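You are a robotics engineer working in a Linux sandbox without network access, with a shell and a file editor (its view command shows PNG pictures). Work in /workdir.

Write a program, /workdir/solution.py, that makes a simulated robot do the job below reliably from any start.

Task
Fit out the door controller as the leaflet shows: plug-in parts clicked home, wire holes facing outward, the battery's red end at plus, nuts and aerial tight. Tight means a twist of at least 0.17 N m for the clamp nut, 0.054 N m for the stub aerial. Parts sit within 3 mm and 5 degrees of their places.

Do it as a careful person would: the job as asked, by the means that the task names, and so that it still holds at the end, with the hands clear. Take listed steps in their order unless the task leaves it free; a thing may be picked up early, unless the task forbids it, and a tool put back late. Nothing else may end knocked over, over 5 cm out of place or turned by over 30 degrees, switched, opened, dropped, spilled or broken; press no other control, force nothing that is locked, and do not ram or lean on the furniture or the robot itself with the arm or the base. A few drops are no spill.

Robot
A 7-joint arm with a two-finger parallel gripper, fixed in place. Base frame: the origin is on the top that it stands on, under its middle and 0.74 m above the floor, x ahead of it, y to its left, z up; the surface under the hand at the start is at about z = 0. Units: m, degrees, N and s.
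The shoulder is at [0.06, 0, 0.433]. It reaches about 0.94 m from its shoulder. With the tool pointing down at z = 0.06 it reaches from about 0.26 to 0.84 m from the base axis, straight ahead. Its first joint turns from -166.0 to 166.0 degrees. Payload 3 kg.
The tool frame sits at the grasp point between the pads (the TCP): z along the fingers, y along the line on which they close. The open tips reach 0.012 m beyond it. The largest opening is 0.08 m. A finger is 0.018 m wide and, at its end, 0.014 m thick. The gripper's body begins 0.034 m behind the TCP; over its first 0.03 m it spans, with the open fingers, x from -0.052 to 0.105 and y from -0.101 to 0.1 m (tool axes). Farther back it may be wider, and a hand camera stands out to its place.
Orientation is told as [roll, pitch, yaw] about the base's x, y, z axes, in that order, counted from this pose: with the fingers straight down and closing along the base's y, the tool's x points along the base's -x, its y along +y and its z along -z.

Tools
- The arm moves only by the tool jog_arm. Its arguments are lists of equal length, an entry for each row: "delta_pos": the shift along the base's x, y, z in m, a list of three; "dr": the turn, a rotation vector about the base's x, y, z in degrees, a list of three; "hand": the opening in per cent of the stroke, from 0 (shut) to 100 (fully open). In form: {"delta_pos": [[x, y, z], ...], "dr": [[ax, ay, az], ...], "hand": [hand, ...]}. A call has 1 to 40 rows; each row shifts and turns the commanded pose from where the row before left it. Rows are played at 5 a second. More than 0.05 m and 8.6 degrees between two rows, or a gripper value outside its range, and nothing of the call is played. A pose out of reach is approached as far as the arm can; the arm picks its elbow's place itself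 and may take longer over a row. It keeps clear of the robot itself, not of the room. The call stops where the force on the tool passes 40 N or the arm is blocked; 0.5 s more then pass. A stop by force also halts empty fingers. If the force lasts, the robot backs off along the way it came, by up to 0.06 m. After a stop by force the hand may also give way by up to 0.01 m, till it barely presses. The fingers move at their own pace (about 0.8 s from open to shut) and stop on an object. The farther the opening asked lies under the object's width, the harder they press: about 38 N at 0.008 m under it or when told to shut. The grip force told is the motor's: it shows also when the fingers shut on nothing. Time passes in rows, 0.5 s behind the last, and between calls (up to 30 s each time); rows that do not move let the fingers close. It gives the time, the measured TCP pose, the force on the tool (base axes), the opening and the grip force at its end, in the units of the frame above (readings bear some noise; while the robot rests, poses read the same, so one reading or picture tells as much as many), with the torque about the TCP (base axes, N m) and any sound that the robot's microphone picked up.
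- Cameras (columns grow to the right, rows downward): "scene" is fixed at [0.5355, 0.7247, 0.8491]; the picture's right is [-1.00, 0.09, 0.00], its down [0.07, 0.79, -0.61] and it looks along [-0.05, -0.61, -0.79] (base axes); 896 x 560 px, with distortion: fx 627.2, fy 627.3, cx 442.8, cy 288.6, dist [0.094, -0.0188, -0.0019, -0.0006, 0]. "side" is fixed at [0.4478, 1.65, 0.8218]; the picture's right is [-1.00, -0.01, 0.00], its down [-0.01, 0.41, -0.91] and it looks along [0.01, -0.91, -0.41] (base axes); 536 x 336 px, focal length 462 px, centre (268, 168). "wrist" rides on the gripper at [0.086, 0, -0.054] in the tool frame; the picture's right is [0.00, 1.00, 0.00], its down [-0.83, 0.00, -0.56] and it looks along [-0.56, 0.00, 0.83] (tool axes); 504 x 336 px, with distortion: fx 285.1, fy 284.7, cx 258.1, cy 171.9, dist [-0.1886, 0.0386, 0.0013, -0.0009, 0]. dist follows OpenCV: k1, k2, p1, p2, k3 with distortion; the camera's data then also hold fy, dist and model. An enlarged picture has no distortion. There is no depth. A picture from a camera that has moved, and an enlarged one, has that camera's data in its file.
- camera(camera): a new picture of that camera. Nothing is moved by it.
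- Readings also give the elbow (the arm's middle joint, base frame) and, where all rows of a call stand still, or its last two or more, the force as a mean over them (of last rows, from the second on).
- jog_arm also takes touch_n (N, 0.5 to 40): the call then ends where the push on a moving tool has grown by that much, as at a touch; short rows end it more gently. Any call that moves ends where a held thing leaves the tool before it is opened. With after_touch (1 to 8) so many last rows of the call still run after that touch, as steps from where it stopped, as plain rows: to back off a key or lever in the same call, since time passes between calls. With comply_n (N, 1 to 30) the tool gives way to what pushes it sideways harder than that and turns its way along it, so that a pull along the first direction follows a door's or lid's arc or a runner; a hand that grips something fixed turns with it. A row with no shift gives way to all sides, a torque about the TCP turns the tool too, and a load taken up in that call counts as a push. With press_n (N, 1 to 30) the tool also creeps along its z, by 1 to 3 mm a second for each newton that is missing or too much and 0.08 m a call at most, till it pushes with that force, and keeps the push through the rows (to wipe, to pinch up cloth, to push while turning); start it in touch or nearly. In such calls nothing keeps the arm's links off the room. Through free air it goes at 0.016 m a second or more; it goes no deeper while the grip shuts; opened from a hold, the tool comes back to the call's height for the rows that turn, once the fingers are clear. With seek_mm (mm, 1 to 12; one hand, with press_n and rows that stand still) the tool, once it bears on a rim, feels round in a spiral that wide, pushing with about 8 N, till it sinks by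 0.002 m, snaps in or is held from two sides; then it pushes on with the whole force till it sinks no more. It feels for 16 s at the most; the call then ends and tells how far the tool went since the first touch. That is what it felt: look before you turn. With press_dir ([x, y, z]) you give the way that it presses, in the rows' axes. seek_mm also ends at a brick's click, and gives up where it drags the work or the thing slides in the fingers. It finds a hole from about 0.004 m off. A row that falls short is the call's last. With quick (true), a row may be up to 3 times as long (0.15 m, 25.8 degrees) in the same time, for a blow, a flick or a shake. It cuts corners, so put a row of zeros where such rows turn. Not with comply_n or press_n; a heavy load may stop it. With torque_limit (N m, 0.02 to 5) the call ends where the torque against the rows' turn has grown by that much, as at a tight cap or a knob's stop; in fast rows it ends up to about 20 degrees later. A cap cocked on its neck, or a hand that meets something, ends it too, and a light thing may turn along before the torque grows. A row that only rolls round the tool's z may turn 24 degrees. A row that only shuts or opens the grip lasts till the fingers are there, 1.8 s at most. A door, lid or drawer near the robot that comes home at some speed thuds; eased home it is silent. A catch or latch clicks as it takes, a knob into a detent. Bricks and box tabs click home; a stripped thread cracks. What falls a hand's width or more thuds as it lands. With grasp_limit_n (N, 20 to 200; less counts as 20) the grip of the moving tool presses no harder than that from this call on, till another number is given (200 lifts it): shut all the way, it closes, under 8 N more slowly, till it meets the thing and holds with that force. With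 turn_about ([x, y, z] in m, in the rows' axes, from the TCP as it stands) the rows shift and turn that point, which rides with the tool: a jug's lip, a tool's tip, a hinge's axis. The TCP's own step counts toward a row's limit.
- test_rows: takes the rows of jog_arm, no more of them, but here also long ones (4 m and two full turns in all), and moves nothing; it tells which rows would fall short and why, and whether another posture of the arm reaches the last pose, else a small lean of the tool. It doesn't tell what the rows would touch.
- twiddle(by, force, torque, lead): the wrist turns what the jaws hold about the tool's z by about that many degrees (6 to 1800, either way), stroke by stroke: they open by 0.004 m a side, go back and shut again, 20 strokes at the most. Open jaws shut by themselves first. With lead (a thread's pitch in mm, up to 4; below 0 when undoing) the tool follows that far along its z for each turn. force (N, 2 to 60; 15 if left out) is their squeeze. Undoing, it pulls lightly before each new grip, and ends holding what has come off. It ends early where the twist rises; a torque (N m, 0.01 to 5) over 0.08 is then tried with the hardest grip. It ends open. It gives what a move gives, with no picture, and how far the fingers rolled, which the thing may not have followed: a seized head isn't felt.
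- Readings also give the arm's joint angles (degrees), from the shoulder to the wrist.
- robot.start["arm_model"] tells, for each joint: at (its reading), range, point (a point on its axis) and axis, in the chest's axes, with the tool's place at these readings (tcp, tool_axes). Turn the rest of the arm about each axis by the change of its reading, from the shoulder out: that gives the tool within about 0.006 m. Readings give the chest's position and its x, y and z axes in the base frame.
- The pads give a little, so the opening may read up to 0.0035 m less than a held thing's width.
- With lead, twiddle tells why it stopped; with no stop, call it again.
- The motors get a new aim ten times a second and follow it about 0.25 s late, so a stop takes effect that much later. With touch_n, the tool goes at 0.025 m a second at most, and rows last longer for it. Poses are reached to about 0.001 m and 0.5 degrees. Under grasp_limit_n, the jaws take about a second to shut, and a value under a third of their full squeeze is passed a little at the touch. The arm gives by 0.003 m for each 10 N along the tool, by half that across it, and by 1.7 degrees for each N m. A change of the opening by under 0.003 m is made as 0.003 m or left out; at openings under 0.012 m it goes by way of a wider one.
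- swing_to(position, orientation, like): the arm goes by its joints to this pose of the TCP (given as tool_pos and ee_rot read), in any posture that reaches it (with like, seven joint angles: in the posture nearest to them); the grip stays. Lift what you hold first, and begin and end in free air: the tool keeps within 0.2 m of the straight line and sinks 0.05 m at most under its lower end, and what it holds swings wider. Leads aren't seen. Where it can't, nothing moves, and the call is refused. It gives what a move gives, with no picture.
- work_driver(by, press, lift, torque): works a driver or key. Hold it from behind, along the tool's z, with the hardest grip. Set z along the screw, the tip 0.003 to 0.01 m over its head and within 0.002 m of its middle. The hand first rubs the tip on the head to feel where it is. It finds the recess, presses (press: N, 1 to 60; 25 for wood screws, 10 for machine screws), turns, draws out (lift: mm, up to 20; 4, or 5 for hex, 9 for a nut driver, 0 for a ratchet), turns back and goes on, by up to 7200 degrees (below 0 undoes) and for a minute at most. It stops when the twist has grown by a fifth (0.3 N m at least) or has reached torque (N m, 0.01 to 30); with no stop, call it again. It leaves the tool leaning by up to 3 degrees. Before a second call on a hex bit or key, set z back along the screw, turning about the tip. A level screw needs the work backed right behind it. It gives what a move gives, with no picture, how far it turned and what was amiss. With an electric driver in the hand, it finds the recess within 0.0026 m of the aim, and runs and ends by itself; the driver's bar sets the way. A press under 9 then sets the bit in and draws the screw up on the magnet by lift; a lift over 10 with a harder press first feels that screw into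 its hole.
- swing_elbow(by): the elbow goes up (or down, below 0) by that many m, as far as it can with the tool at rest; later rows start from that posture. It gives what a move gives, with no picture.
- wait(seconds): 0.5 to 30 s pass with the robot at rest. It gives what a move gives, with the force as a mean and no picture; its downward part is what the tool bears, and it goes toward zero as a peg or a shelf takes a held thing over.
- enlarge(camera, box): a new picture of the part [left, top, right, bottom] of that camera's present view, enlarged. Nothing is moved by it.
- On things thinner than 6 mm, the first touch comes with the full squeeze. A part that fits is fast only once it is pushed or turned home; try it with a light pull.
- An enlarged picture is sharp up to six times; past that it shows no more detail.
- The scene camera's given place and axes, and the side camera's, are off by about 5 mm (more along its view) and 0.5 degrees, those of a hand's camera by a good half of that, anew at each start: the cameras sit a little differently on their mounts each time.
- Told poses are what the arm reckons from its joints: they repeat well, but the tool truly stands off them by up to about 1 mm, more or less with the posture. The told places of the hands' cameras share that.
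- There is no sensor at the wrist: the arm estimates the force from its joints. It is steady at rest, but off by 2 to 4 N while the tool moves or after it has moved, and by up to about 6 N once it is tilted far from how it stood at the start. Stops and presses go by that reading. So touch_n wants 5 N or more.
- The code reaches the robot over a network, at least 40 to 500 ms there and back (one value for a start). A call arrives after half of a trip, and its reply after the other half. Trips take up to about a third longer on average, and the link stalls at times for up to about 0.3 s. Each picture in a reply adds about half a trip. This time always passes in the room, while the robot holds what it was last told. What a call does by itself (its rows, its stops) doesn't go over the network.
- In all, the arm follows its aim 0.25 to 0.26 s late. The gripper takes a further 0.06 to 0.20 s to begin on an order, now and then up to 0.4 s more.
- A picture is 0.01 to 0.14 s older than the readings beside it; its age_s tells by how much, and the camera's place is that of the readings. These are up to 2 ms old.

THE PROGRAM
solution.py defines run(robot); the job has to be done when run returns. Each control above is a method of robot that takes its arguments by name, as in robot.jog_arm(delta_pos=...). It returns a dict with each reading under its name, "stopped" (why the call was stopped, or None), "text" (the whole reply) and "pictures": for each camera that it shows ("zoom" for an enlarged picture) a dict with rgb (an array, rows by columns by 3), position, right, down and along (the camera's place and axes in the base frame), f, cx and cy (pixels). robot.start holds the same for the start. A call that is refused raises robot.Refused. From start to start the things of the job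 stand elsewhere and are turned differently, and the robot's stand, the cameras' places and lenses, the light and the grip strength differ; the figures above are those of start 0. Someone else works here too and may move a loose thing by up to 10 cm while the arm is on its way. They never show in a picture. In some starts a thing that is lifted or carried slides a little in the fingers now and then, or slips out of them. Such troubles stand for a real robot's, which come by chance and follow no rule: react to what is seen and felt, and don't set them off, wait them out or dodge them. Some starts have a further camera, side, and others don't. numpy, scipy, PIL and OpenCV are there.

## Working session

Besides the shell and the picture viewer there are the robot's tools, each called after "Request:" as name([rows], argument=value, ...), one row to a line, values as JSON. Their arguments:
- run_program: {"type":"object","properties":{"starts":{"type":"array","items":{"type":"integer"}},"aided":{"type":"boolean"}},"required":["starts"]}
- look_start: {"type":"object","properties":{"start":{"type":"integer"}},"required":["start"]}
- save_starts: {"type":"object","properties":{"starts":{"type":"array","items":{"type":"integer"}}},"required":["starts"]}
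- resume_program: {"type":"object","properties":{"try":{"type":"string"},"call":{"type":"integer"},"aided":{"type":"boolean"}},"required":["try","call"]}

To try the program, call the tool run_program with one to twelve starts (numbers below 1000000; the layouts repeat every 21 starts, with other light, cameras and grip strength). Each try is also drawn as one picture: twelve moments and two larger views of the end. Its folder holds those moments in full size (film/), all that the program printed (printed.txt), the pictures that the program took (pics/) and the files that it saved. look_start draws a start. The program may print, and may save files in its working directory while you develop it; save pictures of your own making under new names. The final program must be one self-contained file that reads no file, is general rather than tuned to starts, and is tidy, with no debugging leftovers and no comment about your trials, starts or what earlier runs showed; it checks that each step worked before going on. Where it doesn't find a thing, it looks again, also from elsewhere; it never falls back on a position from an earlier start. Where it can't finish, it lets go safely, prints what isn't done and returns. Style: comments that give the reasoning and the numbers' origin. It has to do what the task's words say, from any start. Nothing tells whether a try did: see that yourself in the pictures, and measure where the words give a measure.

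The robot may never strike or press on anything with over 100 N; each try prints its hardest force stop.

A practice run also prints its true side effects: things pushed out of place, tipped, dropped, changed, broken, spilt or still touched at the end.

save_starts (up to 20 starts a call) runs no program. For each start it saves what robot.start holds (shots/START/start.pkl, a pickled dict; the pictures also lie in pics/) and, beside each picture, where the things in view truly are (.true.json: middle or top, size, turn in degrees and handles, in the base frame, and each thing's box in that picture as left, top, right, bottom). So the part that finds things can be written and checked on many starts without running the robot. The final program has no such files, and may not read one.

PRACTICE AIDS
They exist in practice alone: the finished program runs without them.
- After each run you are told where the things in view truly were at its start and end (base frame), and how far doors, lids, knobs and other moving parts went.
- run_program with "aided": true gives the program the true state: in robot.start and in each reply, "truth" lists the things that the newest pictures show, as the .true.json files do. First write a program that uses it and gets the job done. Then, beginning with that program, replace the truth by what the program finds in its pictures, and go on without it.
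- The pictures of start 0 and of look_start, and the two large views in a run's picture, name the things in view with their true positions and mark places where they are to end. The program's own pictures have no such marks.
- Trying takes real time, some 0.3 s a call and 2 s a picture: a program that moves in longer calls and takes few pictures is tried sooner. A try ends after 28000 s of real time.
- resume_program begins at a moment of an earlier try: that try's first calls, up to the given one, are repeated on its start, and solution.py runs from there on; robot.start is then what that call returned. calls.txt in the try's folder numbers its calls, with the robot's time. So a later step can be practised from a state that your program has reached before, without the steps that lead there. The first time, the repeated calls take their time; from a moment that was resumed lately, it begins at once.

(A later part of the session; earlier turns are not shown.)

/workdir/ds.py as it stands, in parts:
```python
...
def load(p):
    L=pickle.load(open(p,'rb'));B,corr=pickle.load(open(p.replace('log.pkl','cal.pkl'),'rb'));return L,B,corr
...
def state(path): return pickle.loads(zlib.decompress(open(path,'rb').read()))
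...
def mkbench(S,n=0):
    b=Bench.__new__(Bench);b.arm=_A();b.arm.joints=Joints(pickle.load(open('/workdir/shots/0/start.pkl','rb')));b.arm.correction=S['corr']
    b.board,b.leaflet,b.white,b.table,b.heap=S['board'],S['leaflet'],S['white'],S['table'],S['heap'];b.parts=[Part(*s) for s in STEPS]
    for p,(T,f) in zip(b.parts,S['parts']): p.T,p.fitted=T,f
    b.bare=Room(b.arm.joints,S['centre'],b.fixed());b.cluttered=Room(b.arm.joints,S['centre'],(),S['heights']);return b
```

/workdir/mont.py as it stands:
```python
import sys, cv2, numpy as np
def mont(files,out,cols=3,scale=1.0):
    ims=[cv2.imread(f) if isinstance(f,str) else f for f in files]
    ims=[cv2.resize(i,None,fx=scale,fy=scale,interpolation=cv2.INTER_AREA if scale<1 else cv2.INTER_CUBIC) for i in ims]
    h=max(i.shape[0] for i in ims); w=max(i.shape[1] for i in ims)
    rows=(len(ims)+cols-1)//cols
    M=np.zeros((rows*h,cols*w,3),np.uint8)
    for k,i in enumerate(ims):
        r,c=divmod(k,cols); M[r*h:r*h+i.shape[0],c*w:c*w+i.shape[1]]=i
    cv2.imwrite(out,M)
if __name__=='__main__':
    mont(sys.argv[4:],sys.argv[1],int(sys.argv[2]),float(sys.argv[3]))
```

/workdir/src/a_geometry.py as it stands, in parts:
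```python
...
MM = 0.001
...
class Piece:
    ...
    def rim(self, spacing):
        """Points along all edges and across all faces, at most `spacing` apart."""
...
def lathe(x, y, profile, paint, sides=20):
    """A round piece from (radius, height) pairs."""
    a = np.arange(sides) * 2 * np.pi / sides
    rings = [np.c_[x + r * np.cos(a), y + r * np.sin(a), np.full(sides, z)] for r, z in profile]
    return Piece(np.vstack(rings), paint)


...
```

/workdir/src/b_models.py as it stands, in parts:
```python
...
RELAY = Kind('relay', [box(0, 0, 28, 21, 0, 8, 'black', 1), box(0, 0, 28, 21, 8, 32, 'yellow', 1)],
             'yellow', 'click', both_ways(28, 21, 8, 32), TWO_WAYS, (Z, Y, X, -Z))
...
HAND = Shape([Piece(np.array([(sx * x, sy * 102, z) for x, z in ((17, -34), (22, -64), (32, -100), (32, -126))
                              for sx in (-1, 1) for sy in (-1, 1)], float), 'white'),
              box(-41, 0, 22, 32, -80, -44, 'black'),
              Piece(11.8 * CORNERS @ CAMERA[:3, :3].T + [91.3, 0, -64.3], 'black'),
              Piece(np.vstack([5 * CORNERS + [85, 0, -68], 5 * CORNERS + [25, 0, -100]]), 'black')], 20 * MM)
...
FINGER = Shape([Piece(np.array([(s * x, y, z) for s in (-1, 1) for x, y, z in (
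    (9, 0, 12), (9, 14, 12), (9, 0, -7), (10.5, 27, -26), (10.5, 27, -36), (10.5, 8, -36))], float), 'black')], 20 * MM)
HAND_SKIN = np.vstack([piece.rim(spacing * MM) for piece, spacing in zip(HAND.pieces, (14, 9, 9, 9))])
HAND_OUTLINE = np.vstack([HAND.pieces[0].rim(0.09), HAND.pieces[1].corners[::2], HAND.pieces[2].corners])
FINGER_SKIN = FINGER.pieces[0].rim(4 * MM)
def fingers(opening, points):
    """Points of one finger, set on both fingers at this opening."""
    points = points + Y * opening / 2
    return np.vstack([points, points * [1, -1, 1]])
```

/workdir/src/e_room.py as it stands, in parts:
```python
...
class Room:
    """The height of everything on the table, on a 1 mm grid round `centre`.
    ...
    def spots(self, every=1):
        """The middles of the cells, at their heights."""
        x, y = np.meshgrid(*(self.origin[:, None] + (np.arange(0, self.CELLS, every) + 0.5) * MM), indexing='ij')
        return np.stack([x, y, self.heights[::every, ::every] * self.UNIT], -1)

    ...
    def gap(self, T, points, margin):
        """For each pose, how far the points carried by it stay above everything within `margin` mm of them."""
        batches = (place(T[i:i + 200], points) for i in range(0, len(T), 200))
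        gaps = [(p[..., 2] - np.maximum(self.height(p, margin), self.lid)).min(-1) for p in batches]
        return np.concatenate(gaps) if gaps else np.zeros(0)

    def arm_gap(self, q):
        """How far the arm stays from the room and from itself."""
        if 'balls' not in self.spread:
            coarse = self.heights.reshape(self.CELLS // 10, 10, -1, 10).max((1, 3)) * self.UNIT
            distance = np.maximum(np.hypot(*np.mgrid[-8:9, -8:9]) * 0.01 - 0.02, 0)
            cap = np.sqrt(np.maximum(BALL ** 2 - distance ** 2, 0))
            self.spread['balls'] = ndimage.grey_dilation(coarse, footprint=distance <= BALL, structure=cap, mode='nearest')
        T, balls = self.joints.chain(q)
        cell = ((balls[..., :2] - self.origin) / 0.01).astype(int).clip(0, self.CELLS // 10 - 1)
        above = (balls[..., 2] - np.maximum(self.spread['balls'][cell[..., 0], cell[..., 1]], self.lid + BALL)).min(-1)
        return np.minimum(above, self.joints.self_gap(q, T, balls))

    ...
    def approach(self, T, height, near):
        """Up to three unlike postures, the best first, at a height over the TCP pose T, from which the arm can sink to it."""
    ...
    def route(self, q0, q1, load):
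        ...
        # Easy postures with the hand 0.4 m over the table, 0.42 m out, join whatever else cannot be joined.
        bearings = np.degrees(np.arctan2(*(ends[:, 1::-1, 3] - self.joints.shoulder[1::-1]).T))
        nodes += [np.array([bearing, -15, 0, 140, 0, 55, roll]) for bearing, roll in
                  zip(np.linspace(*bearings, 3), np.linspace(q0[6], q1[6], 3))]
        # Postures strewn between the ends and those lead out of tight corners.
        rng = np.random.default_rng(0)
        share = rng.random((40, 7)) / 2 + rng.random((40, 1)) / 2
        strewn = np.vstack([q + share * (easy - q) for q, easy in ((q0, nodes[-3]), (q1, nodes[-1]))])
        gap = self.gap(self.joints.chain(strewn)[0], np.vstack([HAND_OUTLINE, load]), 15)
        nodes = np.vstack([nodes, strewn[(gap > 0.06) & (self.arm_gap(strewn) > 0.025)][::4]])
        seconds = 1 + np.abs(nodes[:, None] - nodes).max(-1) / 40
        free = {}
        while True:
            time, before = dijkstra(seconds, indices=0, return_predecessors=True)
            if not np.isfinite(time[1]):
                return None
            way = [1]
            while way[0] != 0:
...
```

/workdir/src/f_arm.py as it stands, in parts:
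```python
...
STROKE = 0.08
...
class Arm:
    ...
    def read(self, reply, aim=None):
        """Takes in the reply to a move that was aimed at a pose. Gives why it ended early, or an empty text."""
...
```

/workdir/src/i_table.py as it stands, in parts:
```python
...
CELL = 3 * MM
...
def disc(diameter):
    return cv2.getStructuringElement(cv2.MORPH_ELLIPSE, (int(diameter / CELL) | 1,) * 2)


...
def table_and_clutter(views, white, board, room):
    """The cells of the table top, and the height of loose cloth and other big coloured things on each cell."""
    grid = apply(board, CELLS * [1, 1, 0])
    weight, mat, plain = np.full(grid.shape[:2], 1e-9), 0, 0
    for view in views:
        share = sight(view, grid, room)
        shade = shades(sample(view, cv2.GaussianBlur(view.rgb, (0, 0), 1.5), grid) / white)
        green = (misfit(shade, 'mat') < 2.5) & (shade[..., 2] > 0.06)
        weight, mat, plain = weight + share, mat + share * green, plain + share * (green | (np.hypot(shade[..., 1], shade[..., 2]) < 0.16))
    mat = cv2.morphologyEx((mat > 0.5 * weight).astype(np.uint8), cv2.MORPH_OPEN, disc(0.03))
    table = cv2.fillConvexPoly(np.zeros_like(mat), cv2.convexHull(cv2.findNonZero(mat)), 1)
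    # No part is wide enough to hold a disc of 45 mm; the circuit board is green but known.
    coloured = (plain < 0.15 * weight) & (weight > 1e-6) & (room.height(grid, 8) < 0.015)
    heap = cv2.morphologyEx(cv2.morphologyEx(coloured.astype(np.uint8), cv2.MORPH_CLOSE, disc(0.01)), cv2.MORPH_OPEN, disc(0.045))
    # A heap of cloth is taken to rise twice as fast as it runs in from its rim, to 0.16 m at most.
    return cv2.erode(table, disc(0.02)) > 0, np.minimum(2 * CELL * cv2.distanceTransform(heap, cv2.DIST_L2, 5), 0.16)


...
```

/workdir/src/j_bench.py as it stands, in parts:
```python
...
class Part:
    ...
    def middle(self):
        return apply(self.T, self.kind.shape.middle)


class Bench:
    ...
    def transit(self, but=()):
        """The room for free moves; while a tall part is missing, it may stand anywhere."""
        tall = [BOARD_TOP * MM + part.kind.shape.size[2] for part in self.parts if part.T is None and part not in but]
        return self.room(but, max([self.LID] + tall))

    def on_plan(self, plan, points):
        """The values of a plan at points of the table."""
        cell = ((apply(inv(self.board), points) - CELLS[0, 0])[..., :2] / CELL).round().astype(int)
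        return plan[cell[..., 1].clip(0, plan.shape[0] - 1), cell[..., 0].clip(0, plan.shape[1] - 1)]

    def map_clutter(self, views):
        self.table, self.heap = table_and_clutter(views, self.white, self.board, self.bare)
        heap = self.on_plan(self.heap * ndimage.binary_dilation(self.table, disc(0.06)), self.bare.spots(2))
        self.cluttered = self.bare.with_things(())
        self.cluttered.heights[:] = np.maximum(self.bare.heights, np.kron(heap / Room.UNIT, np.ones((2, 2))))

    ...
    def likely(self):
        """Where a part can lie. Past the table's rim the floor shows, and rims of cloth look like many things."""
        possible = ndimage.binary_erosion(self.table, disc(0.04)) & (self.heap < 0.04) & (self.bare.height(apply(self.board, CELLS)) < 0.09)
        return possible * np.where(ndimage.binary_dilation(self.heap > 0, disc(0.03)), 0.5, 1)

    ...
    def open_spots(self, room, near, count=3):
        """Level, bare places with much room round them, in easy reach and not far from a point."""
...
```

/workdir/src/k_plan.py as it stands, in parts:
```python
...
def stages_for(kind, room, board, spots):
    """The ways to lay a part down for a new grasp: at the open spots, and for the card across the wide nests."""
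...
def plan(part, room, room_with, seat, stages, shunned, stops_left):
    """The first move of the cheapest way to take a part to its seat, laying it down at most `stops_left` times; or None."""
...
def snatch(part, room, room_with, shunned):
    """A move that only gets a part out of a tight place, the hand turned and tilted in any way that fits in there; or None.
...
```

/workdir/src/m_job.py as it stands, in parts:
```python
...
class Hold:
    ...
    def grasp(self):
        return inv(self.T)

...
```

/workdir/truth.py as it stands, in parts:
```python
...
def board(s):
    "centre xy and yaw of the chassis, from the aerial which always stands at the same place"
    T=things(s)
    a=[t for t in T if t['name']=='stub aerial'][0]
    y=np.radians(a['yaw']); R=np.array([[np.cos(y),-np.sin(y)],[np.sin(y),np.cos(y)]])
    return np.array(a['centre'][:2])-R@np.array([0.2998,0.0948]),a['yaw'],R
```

```bash
cd /workdir; cat src/f_arm.py; cat dbg.py
```

```text
# ---------------------------------------------------------------- moving and taking pictures

class Trouble(Exception):
    """A step did not go as planned."""


class Slipped(Trouble):
    """The part has left the fingers."""


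STROKE = 0.08
GIVE = 0.3 * MM  # how far the arm gives along the tool for each newton
PULL = 15  # N; more than the battery's weight and the force reading's error together, less than lifts the chassis


class Arm:
    """The robot's controls in terms of poses, with the latest readings.

    T is the TCP's measured pose; aim is the commanded one, which rows start from. T wanders round it by some tenths of a mm.
    """

    def __init__(self, robot):
        self.robot, self.joints = robot, Joints(robot.start)
        self.load, self.clicked = np.zeros((0, 3)), False
        self.read(robot.start)
        self.asked = self.opening
        lens = robot.start['pictures']['wrist']
        self.lens = np.array([[lens['f'], 0, lens['cx']], [0, lens.get('fy', lens['f']), lens['cy']], [0, 0, 1]])
        self.distortion, self.frame = np.array(lens.get('dist', np.zeros(5)), float), np.array(lens['rgb'].shape[1::-1])
        self.mount = inv(self.T) @ self.told_camera(lens)
        self.correction = pose()

    @staticmethod
    def told_camera(picture):
        U, _, V = np.linalg.svd(np.array([picture['right'], picture['down'], picture['along']]).T)
        return pose(picture['position'], U @ V)

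    def read(self, reply, aim=None):
        """Takes in the reply to a move that was aimed at a pose. Gives why it ended early, or an empty text."""
        self.T = pose(reply['tool_pos'], Rotation.from_euler('xyz', reply['ee_rot'], degrees=True).as_matrix() @ DOWN)
        self.q, self.opening = np.array(reply['joint angles']), reply['opening']
        self.clicked |= 'snap' in str(reply.get('heard'))
        self.stopped = reply.get('stopped') or 'out of reach' * ('out of reach' in reply.get('text', ''))
        self.aim = self.T if self.stopped or aim is None else aim
        if len(self.load) and self.asked == 0 and ('left the tool' in self.stopped or self.opening < 0.002):
            raise Slipped('the part slipped out of the fingers')
        return self.stopped

    def slide(self, T, speed=0.025, **options):
        """A straight move at the opening last asked for. Gives why it ended early, or an empty text."""
        start, step = self.aim, difference(T, self.aim)
        # Five rows a second, and at most 6 degrees in a row.
        count = int(np.clip(np.ceil(max(np.linalg.norm(step[:3]) * 5 / speed, np.degrees(np.linalg.norm(step[3:])) / 6)), 1, 40))
        self.read(self.robot.jog_arm(delta_pos=[(step[:3] / count).tolist()] * count, dr=[np.degrees(step[3:] / count).tolist()] * count,
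                                     hand=[float(np.clip(100 * self.asked / STROKE, 0, 100))] * count, **options), T)
        if 'as much as was asked' in self.stopped and step[:3].any():
            # After a touch the commanded pose stays on the line, as far along as the tool got.
            self.aim = nudged(start, step * ((self.T - start)[:3, 3] @ step[:3]) / (step[:3] @ step[:3]))
        return self.stopped

    def jaws(self, opening):
        self.asked = opening
        self.slide(self.aim)

    def sink(self, T, force, speed=0.025):
        """Feels its way down to T. Gives the height that is left."""
        left = np.inf
        # The estimated force can mistake the joints' friction for a touch, but hardly twice at one height.
        for _ in range(4):
            before, stopped = left, self.slide(T, speed, touch_n=force)
            left = self.T[2, 3] - T[2, 3]
            if not stopped or left < MM or before - left < 0.7 * MM:
                break
        return left

    def push(self, T, force):
        """Presses down towards T with about that force, and eases off again. Gives the height that is left."""
        # A stop comes 0.3 s late; at 8 mm/s that is 8 N more.
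        if not self.slide(shifted(T, -Z * (MM + force * GIVE)), 0.008, touch_n=min(force, 40)):
            left = self.T[2, 3] - T[2, 3]
            self.slide(shifted(self.aim, Z * (self.T[2, 3] - self.aim[2, 3])), 0.05)
            return left
        return self.T[2, 3] - T[2, 3]

    def outline(self):
        """Points of the fingers and of what they hold, in the tool's frame."""
        return np.vstack([fingers(self.opening, FINGER_SKIN[::2]), self.load])

    def headroom(self, room, T):
        """How far the hand has to rise from T to be well over everything."""
        return 0.024 - room.gap(T[None], np.vstack([HAND_SKIN, self.outline()]), 15)[0]

    def lift(self, height):
        """Straight up. Tells whether the hand got there; it tries twice, since a single jolt in the force means nothing."""
        T = shifted(self.aim, Z * height)
        return any(self.slide(T, touch_n=PULL) in ('', 'out of reach') for _ in range(2))

    def rise(self, room, least=0.0):
        """Up by `least`, or as far as it takes to be well over everything."""
        height = max(least, self.headroom(room, self.T))
        if height > 0.004 and not self.lift(height):
            raise Trouble('the hand is held back')

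    def swing(self, T, q, halvings=3):
        angles = Rotation.from_matrix(T[:3, :3] @ DOWN).as_euler('xyz', degrees=True)
        try:
            self.read(self.robot.swing_to(position=T[:3, 3].tolist(), orientation=angles.tolist(), like=q.tolist()), T)
        except self.robot.Refused:
            # A long swing past the straight wrist is refused. So it goes the same way in halves, and at last in a straight line.
            if halvings:
                half = (self.q + q) / 2
                self.swing(self.joints.chain(half)[0], half, halvings - 1)
                self.swing(T, q, halvings - 1)
            else:
                self.slide(T, 0.06)
        if self.stopped:
            raise Trouble(f'stopped on the way: {self.stopped}')

    def travel(self, room, T, q):
        """Through free air to the TCP pose T, in the posture q. Tells whether there is a way."""
        self.rise(room)
        way = room.low_route(self.q, q, self.outline()) if len(self.load) else None
        if way is None:
            way = room.route(self.q, q, self.outline())
        if way is not None:
            for posture in [leg for ends in zip([self.q, *way], way) for leg in self.joints.legs(*ends)][:-1]:
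                self.swing(self.joints.chain(posture)[0], posture)
            self.swing(T, q)
        return way is not None

    def pixel(self, point):
        """Where a point lies in the wrist camera's raw picture, and its distance along the view."""
        c = apply(inv(self.T @ self.mount @ self.correction), point)
        if c[2] < 0.02 or np.hypot(c[0], c[1]) > 1.3 * c[2]:
            return np.full(2, -1.0), c[2]
        return cv2.projectPoints(c[None], np.zeros(3), np.zeros(3), self.lens, self.distortion)[0].ravel(), c[2]

    def photo(self, point, radius):
        """An enlarged picture of a ball round a point."""
        centre, distance = self.pixel(point)
        # Past six times an enlargement shows no more.
        size = self.frame * np.clip(2 * radius * self.lens[1, 1] / max(distance, 0.02) / self.frame[1], 1 / 6, 1)
        return self.enlarge(np.clip(centre - size / 2, 0, self.frame - size), size)

    def quarters(self):
        """All that the wrist camera sees, in four pictures that overlap a little."""
        return [self.enlarge(0.46 * self.frame * corner, 0.54 * self.frame) for corner in itertools.product((0, 1), repeat=2)]

    def enlarge(self, corner, size):
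        box = np.r_[corner, corner + size].round().astype(int).tolist()
        picture = self.robot.enlarge(camera='wrist', box=box)['pictures']['zoom']
        # The robot counts pixels from the picture's corner, this program from the first pixel's middle.
        view = View(picture['rgb'], picture['f'], [picture['cx'] - 0.5, picture['cy'] - 0.5], self.told_camera(picture))
        view.told, view.T = view.T, view.T @ self.correction
        # The arm goes on settling by up to 1 mm after a move, so the camera's pose is the newest news of the tool's.
        self.T = view.told @ inv(self.mount)
        view.blockers = [(FINGER, self.T @ side @ pose(Y * self.opening / 2)) for side in TWO_WAYS]
        return view

    def look_at(self, room, point, distance, earlier=(), apart_by=35.0, steepest=45.0, rolls=()):
        """Brings the wrist camera to face a point, from a direction at least `apart_by` degrees from the `earlier` ones.

        rolls are earlier directions of the picture's right, which the new one has to differ from. Tells whether it got there.
        """
        rays = [Z] + [turn(Z, a) @ turn(Y, tilt) @ Z for tilt in (20, 33, 45) if tilt <= steepest for a in range(0, 360, 30)]
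        rays = np.array([r for r in rays if all(r @ unit(e) < np.cos(np.radians(apart_by)) for e in earlier)]).reshape(-1, 3)
        cameras = []
        for far in distance * np.array([1.0, 1.25, 1.6]):
            # What stands beside the point must not hide the point's surroundings either.
            round_it = point + 0.015 * np.array([Z / 2, X, Y, -X, -Y])[:, None]
            clear = room.in_sight(point + far * rays, round_it).sum(0)
            for ray in rays[clear >= max(clear.max(initial=0) - 1, 2)]:
                right = unit(np.cross(Y, ray))
                facing = np.c_[right, np.cross(-ray, right), -ray]
                cameras += [pose(point + far * ray, facing @ spin(2, roll)) for roll in range(0, 360, 30)]
        cameras = np.array([c for c in cameras if all(c[:3, 0] @ r < 0.55 for r in rolls)]).reshape(-1, 4, 4)
        T = cameras @ inv(self.mount)
        free = (room.gap(T, np.vstack([HAND_OUTLINE, fingers(STROKE, FINGER.corners), self.load]), 15) > 0.04) & (T[:, 2, 2] < -0.4)
        T, cameras = T[free], cameras[free]
        q, cost = room.reach(T, self.q, 15.0)
        cost += 1.2 * (np.linalg.norm(cameras[:, :3, 3] - point, axis=1) / distance - 1)
        return any(self.travel(room, T[k], q[k]) for k in np.argsort(cost)[:6] if np.isfinite(cost[k]))


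# ======== development only: logging wrappers
import pickle,time,os
_out=open('out.txt','w');_t0=time.time();_S={'n':0,'t':0,'img':0}
np.set_printoptions(precision=2,suppress=True,linewidth=200)
def P(*x): print(_S['n'],round(_S['t']),*x,file=_out,flush=True)
U6=np.array([1e3,1e3,1e3,57.3,57.3,57.3])
def _pack(v): return dict(jpg=cv2.imencode('.png',v.rgb)[1],f=v.f,c=v.centre,T=v.T,told=v.told,bl=[b[1] for b in v.blockers])
def _draw(view,shape,T,bl=()):
    im=(255*(view.rgb/255.)**.7).astype(np.uint8)[:,:,::-1].copy();i=shape.visible(T,view,bl)
    a=view.project(apply(T,shape.points[i]-shape.strokes[i]*.25));b=view.project(apply(T,shape.points[i]+shape.strokes[i]*.25))
    for p,q in zip((a*16).astype(int).tolist(),(b*16).astype(int).tolist()): cv2.line(im,p,q,(255,0,255),1,cv2.LINE_AA,4)
    return im
_tf=open('truth.txt','w')
def _truth(r):
    try:
        t=r.get('truth') or [];t=t['things'] if isinstance(t,dict) else t;key=_S.get('kind','? ?').split()
        for x in t:
            if key[0] in x['name'] and key[-1] in x['name']: print(_S['n'],x['name'],x.get('centre'),x.get('yaw'),x.get('tilt'),x.get('foot_top_z'),file=_tf,flush=True)
    except Exception as e: print(repr(e),file=_tf)
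def _save(tag,im,obj=None):
    _S['img']+=1;n=f"d{_S['img']:03d}_{tag}".replace(' ','_');cv2.imwrite(n+'.jpg',im)
    if obj is not None: pickle.dump(obj,open(n+'.pkl','wb'))
    return n[:4]
class _Robot:
    def __init__(s,r): s.r=r;s.start=r.start;s.Refused=r.Refused;s.calls=open('texts.txt','w')
    def __getattr__(s,k):
        f=getattr(s.r,k)
        def g(**a):
            _S['n']+=1
            if _S['t']>_S.get('cap',3000) and not _S.get('capped'): _S['capped']=1;P('TIME CAP');raise TimeoutError('cap')
            try: r=f(**a)
            except s.Refused as e: P('  REFUSED',k,str(e)[:150],'from',_S.get('q'),a if k=='swing_to' else '');raise
            _S['t']=r.get('time_s',_S['t']);_S['q']=r.get('joint angles');o={x:y for x,y in a.items() if x not in('delta_pos','dr','hand','position','orientation','like','box','camera')}
            if k=='enlarge': _truth(r)
            else:
                print(_S['n'],k,o,np.sum(a.get('delta_pos',[[0]]),0)*1e3,a.get('hand',[''])[-1],r['text'].replace('\n',' | '),file=s.calls,flush=True)
                extra={x:y for x,y in r.items() if x not in('stopped','text','time_s','tool_pos','ee_rot','ft_force','ft_torque','opening','finger_force','joint angles','elbow','pictures','chest position','chest axes','truth','stops so far','mean force') and not x.startswith(('joints allow','stopped in'))}
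                if o or r.get('stopped') or extra: P('   ',k[:3],o,(np.sum(a.get('delta_pos',[[0]]),0)*1e3).round(1),'z',round(r['tool_pos'][2]*1e3,1),'F',r['ft_force'],'o',round(r['opening']*1e3,1),str(r.get('stopped') or '')[:60],str(extra or '')[:200])
            return r
        return g
def _wrap(owner,name,after):
    f=owner[name] if isinstance(owner,dict) else getattr(owner,name)
    def g(*a,**k):
        t=time.process_time()
        try: r=f(*a,**k)
        except Trouble as e: P('TROUBLE in',name,e);raise
        if after: after(r,time.process_time()-t,*a,**k)
        return r
    owner.__setitem__(name,g) if isinstance(owner,dict) else setattr(owner,name,g)
_G=globals()
def _a(r,dt,kind,views,white,things,seeds,shifts):
    n=_save('study_'+kind.name,np.hstack([_draw(v,kind.shape,r[0],things)[:,86:418] for v in views]),dict(kind=kind.name,views=[_pack(v) for v in views],T=r[0],white=white,seed=seeds[0],shifts=shifts))
    P('  interpret',n,kind.name,len(views),'score',round(float(r[1])),'lead',round(min(float(r[2]),999)),r[3],(apply(r[0],kind.shape.middle)*1e3).round(1),'up',r[0][2,:3],round(dt,1))
_wrap(_G,'interpret',_a)
def _a(r,dt,shape,T,views,sigmas,prior=None,blockers=()):
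    who=__import__('sys')._getframe(2).f_code.co_name
    if who in('interpret','calibrate','find_leaflet'): return
    if who=='interpret': return
    n=_save(who,np.hstack([_draw(v,shape,r[0],blockers) for v in views]),dict(views=[_pack(v) for v in views],T=T,R=r[0],prior=prior))
    d=difference(r[0],T);c=apply(T,shape.middle) if shape is not CHASSIS else views[0].on_level(views[0].size/2,.025)
    d[:3]=apply(r[0]@inv(T),c)-c;P('  ',who,n,(d*U6).round(1))
_wrap(_G,'refine',_a)
_judge=judge
def judge(*a):
    f=_judge(*a)
    def g(U): r=f(U);_S.setdefault('sh',[]).append(r);return r
    return g
_wrap(Job,'look_again',lambda *a:P('     shares',np.round(_S.pop('sh',[9])[-1],2)))
_wrap(_G,'match_board',lambda r,dt,*a:P('match_board',round(r[1],2)))
def _a(r,dt,T,stations,c,j):
    P('calibrate',len(stations),r[0][:3,3]*1e3,round(np.degrees(np.arctan2(r[0][1,0],r[0][0,0])),2),difference(r[1],pose())*U6,round(dt,1))
    pickle.dump(dict(T=T,stations=[[_pack(v) for v in s] for q,s in stations],q=[q for q,s in stations],r=r),open('cal.pkl','wb'))
_wrap(_G,'calibrate',_a)
def _a(r,dt,part,*a):
    if r is None: return P('PLAN none',part.kind.name,round(dt,1))
    g=r.grasp;lean=lambda H:round(np.degrees(np.arccos(min(-H[2,2],1)))*np.sign(H[2,0]+1e-9))
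    P('PLAN',part.kind.name,'up',part.T[2,:3],'width',round(r.width*1e3,1),round(r.opening*1e3),'at',(g[:3,3]*1e3).round(1),'lean',lean(r.hand),'SNATCH' if r.goal is None else (lean(r.goal@g),'SEAT' if r.seats else f'stage {(r.goal[:2,3]*1e3).round()} up {r.goal[2,:3]}'),round(dt,1))
_wrap(_G,'plan',_a);_wrap(_G,'snatch',_a)
_chk=Hold.check
def _check(h):
    T0=h.T;_S['sh']=[];r=_chk(h);d=difference(h.T,T0);c=h.kind.shape.middle;d[:3]=apply(h.T,c)-apply(T0,c)
    P('   CHECK',r,np.array(_S.pop('sh')),'moved' if d.any() else '',(d*U6).round(1) if d.any() else '');return r
Hold.check=_check
_wrap(Arm,'push',lambda r,dt,a,T,f:P('   PUSH',f,'left',round(r*1e3,1),'clicked',a.clicked))
_wrap(Job,'line_up',lambda r,dt,j,seat:P('   LINEUP shift',((r-seat)[:3,3]*1e3).round(1)))
_wrap(Job,'enter',lambda r,dt,j,seat,f:P('   ENTERED at',((r-seat)[:3,3]*1e3).round(1),'off',(((j.arm.T@j.hold.T)-seat)[:3,3]*1e3).round(1)))
_wrap(Job,'screw',lambda r,dt,j,seat:P('   SCREWED',j.hold.part.screwed))
_wrap(Job,'recover',lambda r,dt,j,t:P('RECOVERED from',t))
_wrap(Bench,'off_seat',lambda r,dt,b,p:P('   off_seat',round(r[0]*1e3,1),round(r[1]*1e3,1),round(r[2],1)) if r[0]<.02 else None)
_wrap(Room,'low_route',lambda r,dt,*a:P('   low_route',None if r is None else len(r),round(dt,1)))
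def _state(b): return dict(board=b.board,leaflet=b.leaflet,white=b.white,table=b.table,heap=b.heap,corr=b.arm.correction,parts=[(p.T,p.fitted) for p in b.parts],heights=b.cluttered.heights,centre=b.cluttered.centre)
def _dump(b,name):
    import zlib;open(name,'wb').write(zlib.compress(pickle.dumps(_state(b)),1))
_wrap(Bench,'take_stock',lambda r,dt,b:(P('stock missing',[p.kind.name for p in b.parts if p.T is None],round(dt),'MB',__import__('resource').getrusage(0).ru_maxrss//1024),_dump(b,'stock.pkz')))
_wrap(Bench,'survey',lambda r,dt,b,*a:P('survey',len(r)//4,round(dt)))
_wrap(Bench,'__init__',lambda r,dt,b,*a:P('bench',round(dt)))
_wrap(Job,'fit',lambda r,dt,j,p:(P('FITTED' if p.fitted else 'LEFT' if p.screwed else 'FAILED',p.kind.name,'cpu',round(time.process_time()),'real',round(time.time()-_t0)),_dump(j.bench,f'state{j.bench.parts.index(p):02d}.pkz')))
def _a(r,dt,room,q0,q1,load):
    if r is None:
        import zlib;P('   NO ROUTE',_S['n'],q0,q1);open(f"noroute{_S['n']}.pkz",'wb').write(zlib.compress(pickle.dumps((room.centre,room.heights,room.lid,q0,q1,load)),1))
_wrap(Room,'route',_a)
_fit=Job.fit
def _f(j,p): _S['kind']=p.kind.name;return _fit(j,p)
Job.fit=_f
_work=Job.work
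def _w(j):
    try: _work(j)
    except Exception: P(__import__('traceback').format_exc());raise
Job.work=_w
for _n in('take','put','seat'): _wrap(Job,_n,None)
_wrap(Bench,'find_again',lambda r,dt,b,p:P('find_again',p.kind.name,r))
_run=run
def run(robot): _run(_Robot(robot))
```

```bash
cd /workdir; cat tmp/fk_out.txt; cat t36.py; echo ------; cat t51.py; echo -----; cat t47.py; echo ----; cat ds.py; echo; cat t48.py
```

```text
from ds import *
S=state('runs/014_start15/stock.pkz');b=mkbench(S)
part=[p for p in b.parts if p.kind is RELAY and p.middle[1]<-.5][0]
rooms={'all':b.room([part]),'nocloth':b.bare.with_things(b.others([part])),'empty':Room(b.arm.joints,S['centre'])}
print(np.linalg.norm(part.middle[:2]-[.06,0]), np.degrees(np.arctan2(part.middle[1],part.middle[0]-.06)))
for name,room in rooms.items():
  print(name)
  for lean in (-30,-20,-10,0,10,20,30,40,50):
    line=f'{lean:4d} '
    for roll in (-20,-10,0,10,20):
        Rs=np.array([spin(2,yaw)@spin(1,lean)@spin(0,roll)@DOWN for yaw in range(0,360,15)])
        best=np.zeros(len(Rs),int)
        for off in itertools.product((-.012,0,.012),(0,),(-.012,)):
            T=np.tile(pose(),(len(Rs),1,1));T[:,:3,:3]=Rs;T[:,:3,3]=part.middle+Rs@np.array(off)
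            free=room.gap(T,HAND_SKIN,3)>.002;ok=np.isfinite(room.reach(T)[1])
            best=np.maximum(best,free*1+ok*2)
        line+=''.join('.ha#'[k] for k in best)+' | '
    print(line)
------
from ds import *
S=state('runs/014_start15/stock.pkz');b=mkbench(S)
part=[p for p in b.parts if p.kind is RELAY and p.middle[1]<-.5][0]
rooms={'all':b.room(),'nocloth':b.bare.with_things(b.others())}
for name,room in rooms.items():
  print(name);found=[]
  Rs=[(yaw,lean,roll) for yaw in range(0,360,10) for lean in range(-30,61,10) for roll in range(-20,21,5)]
  RR=np.array([spin(2,y)@spin(1,l)@spin(0,r)@DOWN for y,l,r in Rs])
  pts=apply(part.T,np.vstack([p.rim(.003) for p in RELAY.shape.pieces]))-part.middle
  for side in (0,-.01,.01,-.02,.02):
   for off in (-.012,0,.012):
    for back in (.004,.008,.012,.016):
        T=np.tile(pose(),(len(RR),1,1));T[:,:3,:3]=RR;T[:,:3,3]=part.middle+RR@np.array([off,side,-back])
        op=min(.08,.048+2*abs(side))
        i=np.flatnonzero(room.gap(T,np.vstack([HAND_OUTLINE,fingers(op,FINGER.corners)]),1)>.001)
        i=i[room.gap(T[i],HAND_SKIN,5)>.0025];i=i[room.gap(T[i],fingers(op,FINGER_SKIN),1)>.0007]
        if len(i):
            c=room.reach(T[i])[1]
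            found+=[(round(c[k],2),Rs[i[k]],side,off,back) for k in np.flatnonzero(np.isfinite(c))]
  print(len(found));[print('  ',f) for f in sorted(found)[:12]]
-----
from ds import *
import time
np.set_printoptions(precision=2,suppress=True,linewidth=200)
S=state('runs/016_start28/state11.pkz');b=mkbench(S);p=b.parts[12]
D=pickle.load(open(glob.glob('runs/016_start28/d256*.pkl')[0],'rb'));p.T=D['T'];print(apply(inv(b.board),p.middle)*1e3)
lean=lambda H:round(np.degrees(np.arccos(min(-H[2,2],1)))*np.sign(H[2,0]+1e-9))
room,rw,seat=b.room([p]),b.room(),b.board@p.seat
for f in (lambda:plan(p,room,rw,seat,stages_for(p.kind,room,b.board,b.open_spots(room,seat[:3,3])),[],3),lambda:snatch(p,room,rw,[])):
    t=time.time();m=f();print(m and (m.width,m.grasp[:3,3]*1e3,lean(m.hand),m.seats),time.time()-t)
----
from dv import *
from truth import board as tboard, things as tthings
def unpack(d,corr=None):
    v=View(cv2.imdecode(d['jpg'],1),d['f'],d['c'],d['T'] if corr is None else d['told']@corr);v.told=d['told'];v.blockers=[(FINGER,T) for T in d['bl']];return v
def logs(): return sorted(glob.glob('/workdir/runs/01[0-2]_start*/log.pkl'),key=lambda p:int(p.split('start')[1].split('/')[0]))
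def num(p): return int(p.split('start')[1].split('/')[0])
KINDS={'red plug-in fuse':RED_FUSE,'purple plug-in fuse':PURPLE_FUSE,'grey terminal plug':GREY_PLUG,'blue terminal plug':BLUE_PLUG,'green terminal plug':GREEN_PLUG,'orange terminal plug':ORANGE_PLUG,'lock relay':RELAY,'radio module':RADIO,'speech card':CARD,'standby battery':BATTERY,'battery clamp':CLAMP,'clamp nut':NUT,'stub aerial':AERIAL}
def load(p):
    L=pickle.load(open(p,'rb'));B,corr=pickle.load(open(p.replace('log.pkl','cal.pkl'),'rb'));return L,B,corr
def sq(im,n=160): return cv2.resize(im,(n,n),interpolation=cv2.INTER_AREA) if im.size else np.zeros((n,n,3),np.uint8)
import json,zlib
def state(path): return pickle.loads(zlib.decompress(open(path,'rb').read()))
def runview(d,n,corr,opening=.08):
    j=json.load(open(f'{d}/pics/{n:03d}_zoom.json'));j['rgb']=cv2.imread(f'{d}/pics/{n:03d}_zoom.png')[:,:,::-1].copy();v=mkview(j,corr);v.told=campose(j)
    H=v.told@inv(CAMERA);v.blockers=[(FINGER,H@s@pose(Y*opening/2)) for s in TWO_WAYS];return v
def runviews(d,a,b,corr): return [runview(d,n,corr) for n in range(a,b+1) if os.path.exists(f'{d}/pics/{n:03d}_zoom.json')]
class _A: pass
def mkbench(S,n=0):
    b=Bench.__new__(Bench);b.arm=_A();b.arm.joints=Joints(pickle.load(open('/workdir/shots/0/start.pkl','rb')));b.arm.correction=S['corr']
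    b.board,b.leaflet,b.white,b.table,b.heap=S['board'],S['leaflet'],S['white'],S['table'],S['heap'];b.parts=[Part(*s) for s in STEPS]
    for p,(T,f) in zip(b.parts,S['parts']): p.T,p.fitted=T,f
    b.bare=Room(b.arm.joints,S['centre'],b.fixed());b.cluttered=Room(b.arm.joints,S['centre'],(),S['heights']);return b

from ds import *
import sys
d,P=sys.argv[1],np.array(eval(sys.argv[2]));R=float(sys.argv[3])
S=state(d+'/stock.pkz');c=[]
for f in sorted(glob.glob(d+'/pics/*_zoom.json')):
    j=json.load(open(f));T=campose(j)@S['corr'];p=apply(inv(T),P)
    if p[2]<.02: continue
    uv=p[:2]/p[2]*j['f']+[j['cx'],j['cy']]
    if 15<uv[0]<490 and 15<uv[1]<317: c.append((j['f']/p[2],f,uv,unit(T[:3,3]-P)))
c.sort(key=lambda x:-x[0]);ims=[];used=[]
for s,f,uv,ray in c:
    if any(ray@u>.985 for u in used): continue
    used.append(ray);im=cv2.imread(f.replace('.json','.png'));k=160/(R*s);M=np.array([[k,0,160-k*uv[0]],[0,k,160-k*uv[1]]])
    im=cv2.warpAffine(im,M,(320,320),flags=cv2.INTER_CUBIC);cv2.putText(im,f"{f.split('/')[-1][:4]} {ray.round(1)} {s/1e3:.1f}",(3,14),0,.45,(255,255,255),1);cv2.circle(im,(160,160),2,(255,0,255),-1);ims.append(im)
    if len(ims)==8: break
ims+=[ims[0]*0]*(8-len(ims));cv2.imwrite('v/m1.png',np.vstack([np.hstack(ims[:4]),np.hstack(ims[4:])]))
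```

```bash
cd /workdir; cat tmp/fk_out.txt; ls shots/15 shots/15/pics | head -20; python3 - <<'E'
import json,glob
for n in range(21):
    t=json.load(open(glob.glob(f'shots/{n}/pics/*scene.true.json')[0]))
    t=t['things'] if isinstance(t,dict) else t
    names=[x['name'] for x in t]
    print(n,[ (x['name'],x.get('centre'),x.get('size')) for x in t if not any(k in x['name'] for k in ('fuse','plug','relay','radio','card','battery','nut','aerial','leaflet','chassis','board'))])
E
```

```text
shots/15:
pics
start.pkl

shots/15/pics:
000_scene.json
000_scene.png
000_scene.true.json
000_side.json
000_side.png
000_side.true.json
000_wrist.json
000_wrist.png
000_wrist.true.json
0 []
1 []
2 []
3 []
4 []
5 []
6 []
7 []
8 []
9 []
10 [('yellow duster', [0.567, -0.472, 0.021], None)]
11 []
12 []
13 [('orange t-shirt', [0.742, -0.059, 0.044], None)]
14 []
15 []
16 []
17 []
18 []
19 []
20 []
```

```bash
cd /workdir; python3 - <<'E'
from mont import mont
import glob
mont([glob.glob(f'shots/{n}/pics/*scene.png')[0] for n in (15,10,36,31)],'v/m1.png',2)
E
```

```text
(no output)
```

View /workdir/v/m1.png

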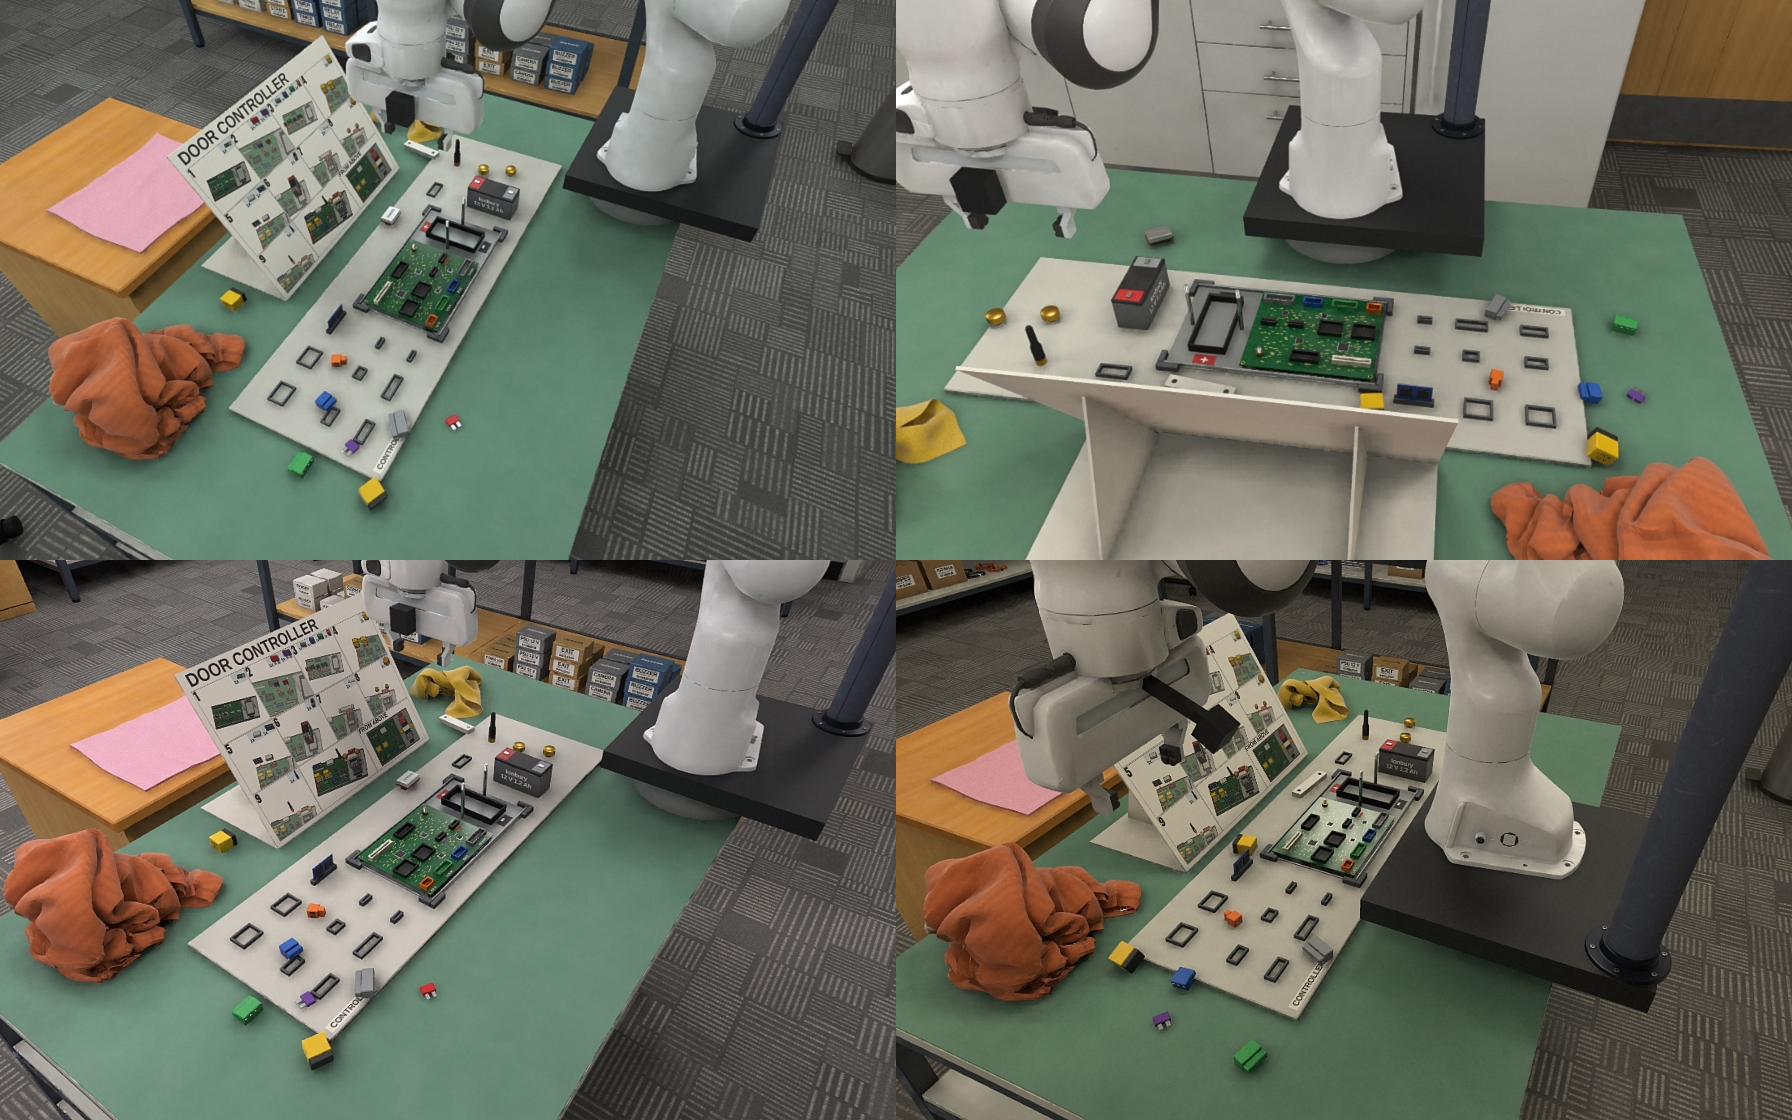

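```bash
cd /workdir; cat tmp/fk_out.txt; python3 - <<'E'
import re
def sub(f,a,b,n=1):
    s=open(f).read();assert s.count(a)>=1,(f,a);open(f,'w').write(s.replace(a,b) if n==0 else s.replace(a,b,n))
sub('src/b_models.py',"""HAND_SKIN = np.vstack([piece.rim(spacing * MM) for piece, spacing in zip(HAND.pieces, (14, 9, 9, 9))])
""","""# The arm's last link, a plain cylinder behind the hand.
FLANGE = lathe(0, 0, [(50, -270), (50, -105)], 'white', 16)
HAND_SKIN = np.vstack([piece.rim(spacing * MM) for piece, spacing in zip(HAND.pieces + [FLANGE], (14, 9, 9, 9, 22))])
""")
sub('src/e_room.py','''        """How far the arm stays from the room and from itself."""''','''        """How far the arm stays from itself and, up to the wrist, from the room; the last link counts as part of the hand."""''')
sub('src/e_room.py',"""        cell = ((balls[..., :2] - self.origin) / 0.01).astype(int).clip(0, self.CELLS // 10 - 1)
        above = (balls[..., 2] -""","""        cell = ((balls[..., :-2, :2] - self.origin) / 0.01).astype(int).clip(0, self.CELLS // 10 - 1)
        above = (balls[..., :-2, 2] -""")
sub('src/e_room.py',"np.vstack([HAND_OUTLINE, load]), 15)\n        nodes","np.vstack([HAND_OUTLINE, FLANGE.corners, load]), 15)\n        nodes")
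sub('src/f_arm.py',"np.vstack([HAND_OUTLINE, fingers(STROKE, FINGER.corners), self.load]), 15)","np.vstack([HAND_OUTLINE, FLANGE.corners, fingers(STROKE, FINGER.corners), self.load]), 15)")
sub('src/i_table.py','''    """The cells of the table top, and the height of loose cloth and other big coloured things on each cell."""''','''    """The cells of the table top, and how far each cell lies inside the rim of loose cloth or another big coloured thing."""''')
sub('src/i_table.py',"""    # A heap of cloth is taken to rise twice as fast as it runs in from its rim, to 0.16 m at most.
    return cv2.erode(table, disc(0.02)) > 0, np.minimum(2 * CELL * cv2.distanceTransform(heap, cv2.DIST_L2, 5), 0.16)
""","""    return cv2.erode(table, disc(0.02)) > 0, CELL * cv2.distanceTransform(heap, cv2.DIST_L2, 5)


def heaped(inside):
    \"\"\"The height of cloth: domes as high as half their width, with sides no steeper than 2 to 1, and 0.16 m at most.\"\"\"
    domes = [r ** 2 - (CELL * ndimage.distance_transform_edt(inside < r)) ** 2 for r in np.arange(0.01, min(inside.max(), 0.16), 0.005)]
    return np.minimum(2 * inside, np.sqrt(np.max([0 * inside] + domes, 0)))
""")
sub('src/j_bench.py',"heap = self.on_plan(self.heap * ndimage","heap = self.on_plan(heaped(self.heap) * ndimage")
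sub('src/j_bench.py',"(self.heap < 0.04)","(self.heap < 0.02)")
E
cat > t54.py <<'E'
from ds import *
import time,sys
np.set_printoptions(precision=3,suppress=True,linewidth=200)
def rebench(path):
    S=state(path);b=mkbench(S)
    b.heap=CELL*cv2.distanceTransform((b.heap>0).astype(np.uint8),cv2.DIST_L2,5)
    heap=b.on_plan(heaped(b.heap)*ndimage.binary_dilation(b.table,disc(0.06)),b.bare.spots(2))
    b.cluttered.heights[:]=np.maximum(b.bare.heights,np.kron(heap/Room.UNIT,np.ones((2,2))))
    return b
lean=lambda H:round(np.degrees(np.arccos(min(-H[2,2],1)))*np.sign(H[2,0]+1e-9))
if __name__=='__main__':
    b=rebench('runs/014_start15/stock.pkz');print(len(HAND_SKIN))
    cv2.imwrite('v/m1.png',cv2.resize(cv2.applyColorMap((b.room().heights/1500*255).clip(0,255).astype(np.uint8),cv2.COLORMAP_JET),(700,700)))
    p=[p for p in b.parts if p.kind is RELAY and p.middle[1]<-.5][0]
    room,rw,seat=b.room([p]),b.room(),b.board@p.seat
    for f in (lambda:plan(p,room,rw,seat,stages_for(p.kind,room,b.board,b.open_spots(room,seat[:3,3])),[],3),lambda:snatch(p,room,rw,[])):
        t=time.time();m=f();print(m and (m.width,m.opening,m.grasp[:3,3]*1e3,lean(m.hand),m.hand[2,1],m.seats),time.time()-t)
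        if m:
            h=max(.03,0.024-b.transit().gap(m.hand[None],np.vstack([HAND_SKIN,fingers(m.opening,FINGER_SKIN)]),15)[0]);print(h,b.room().approach(m.hand,h,None))
E
OMP_NUM_THREADS=1 python3 t54.py
```

```text
902
None 5.27208948135376
None 12.258712768554688
```

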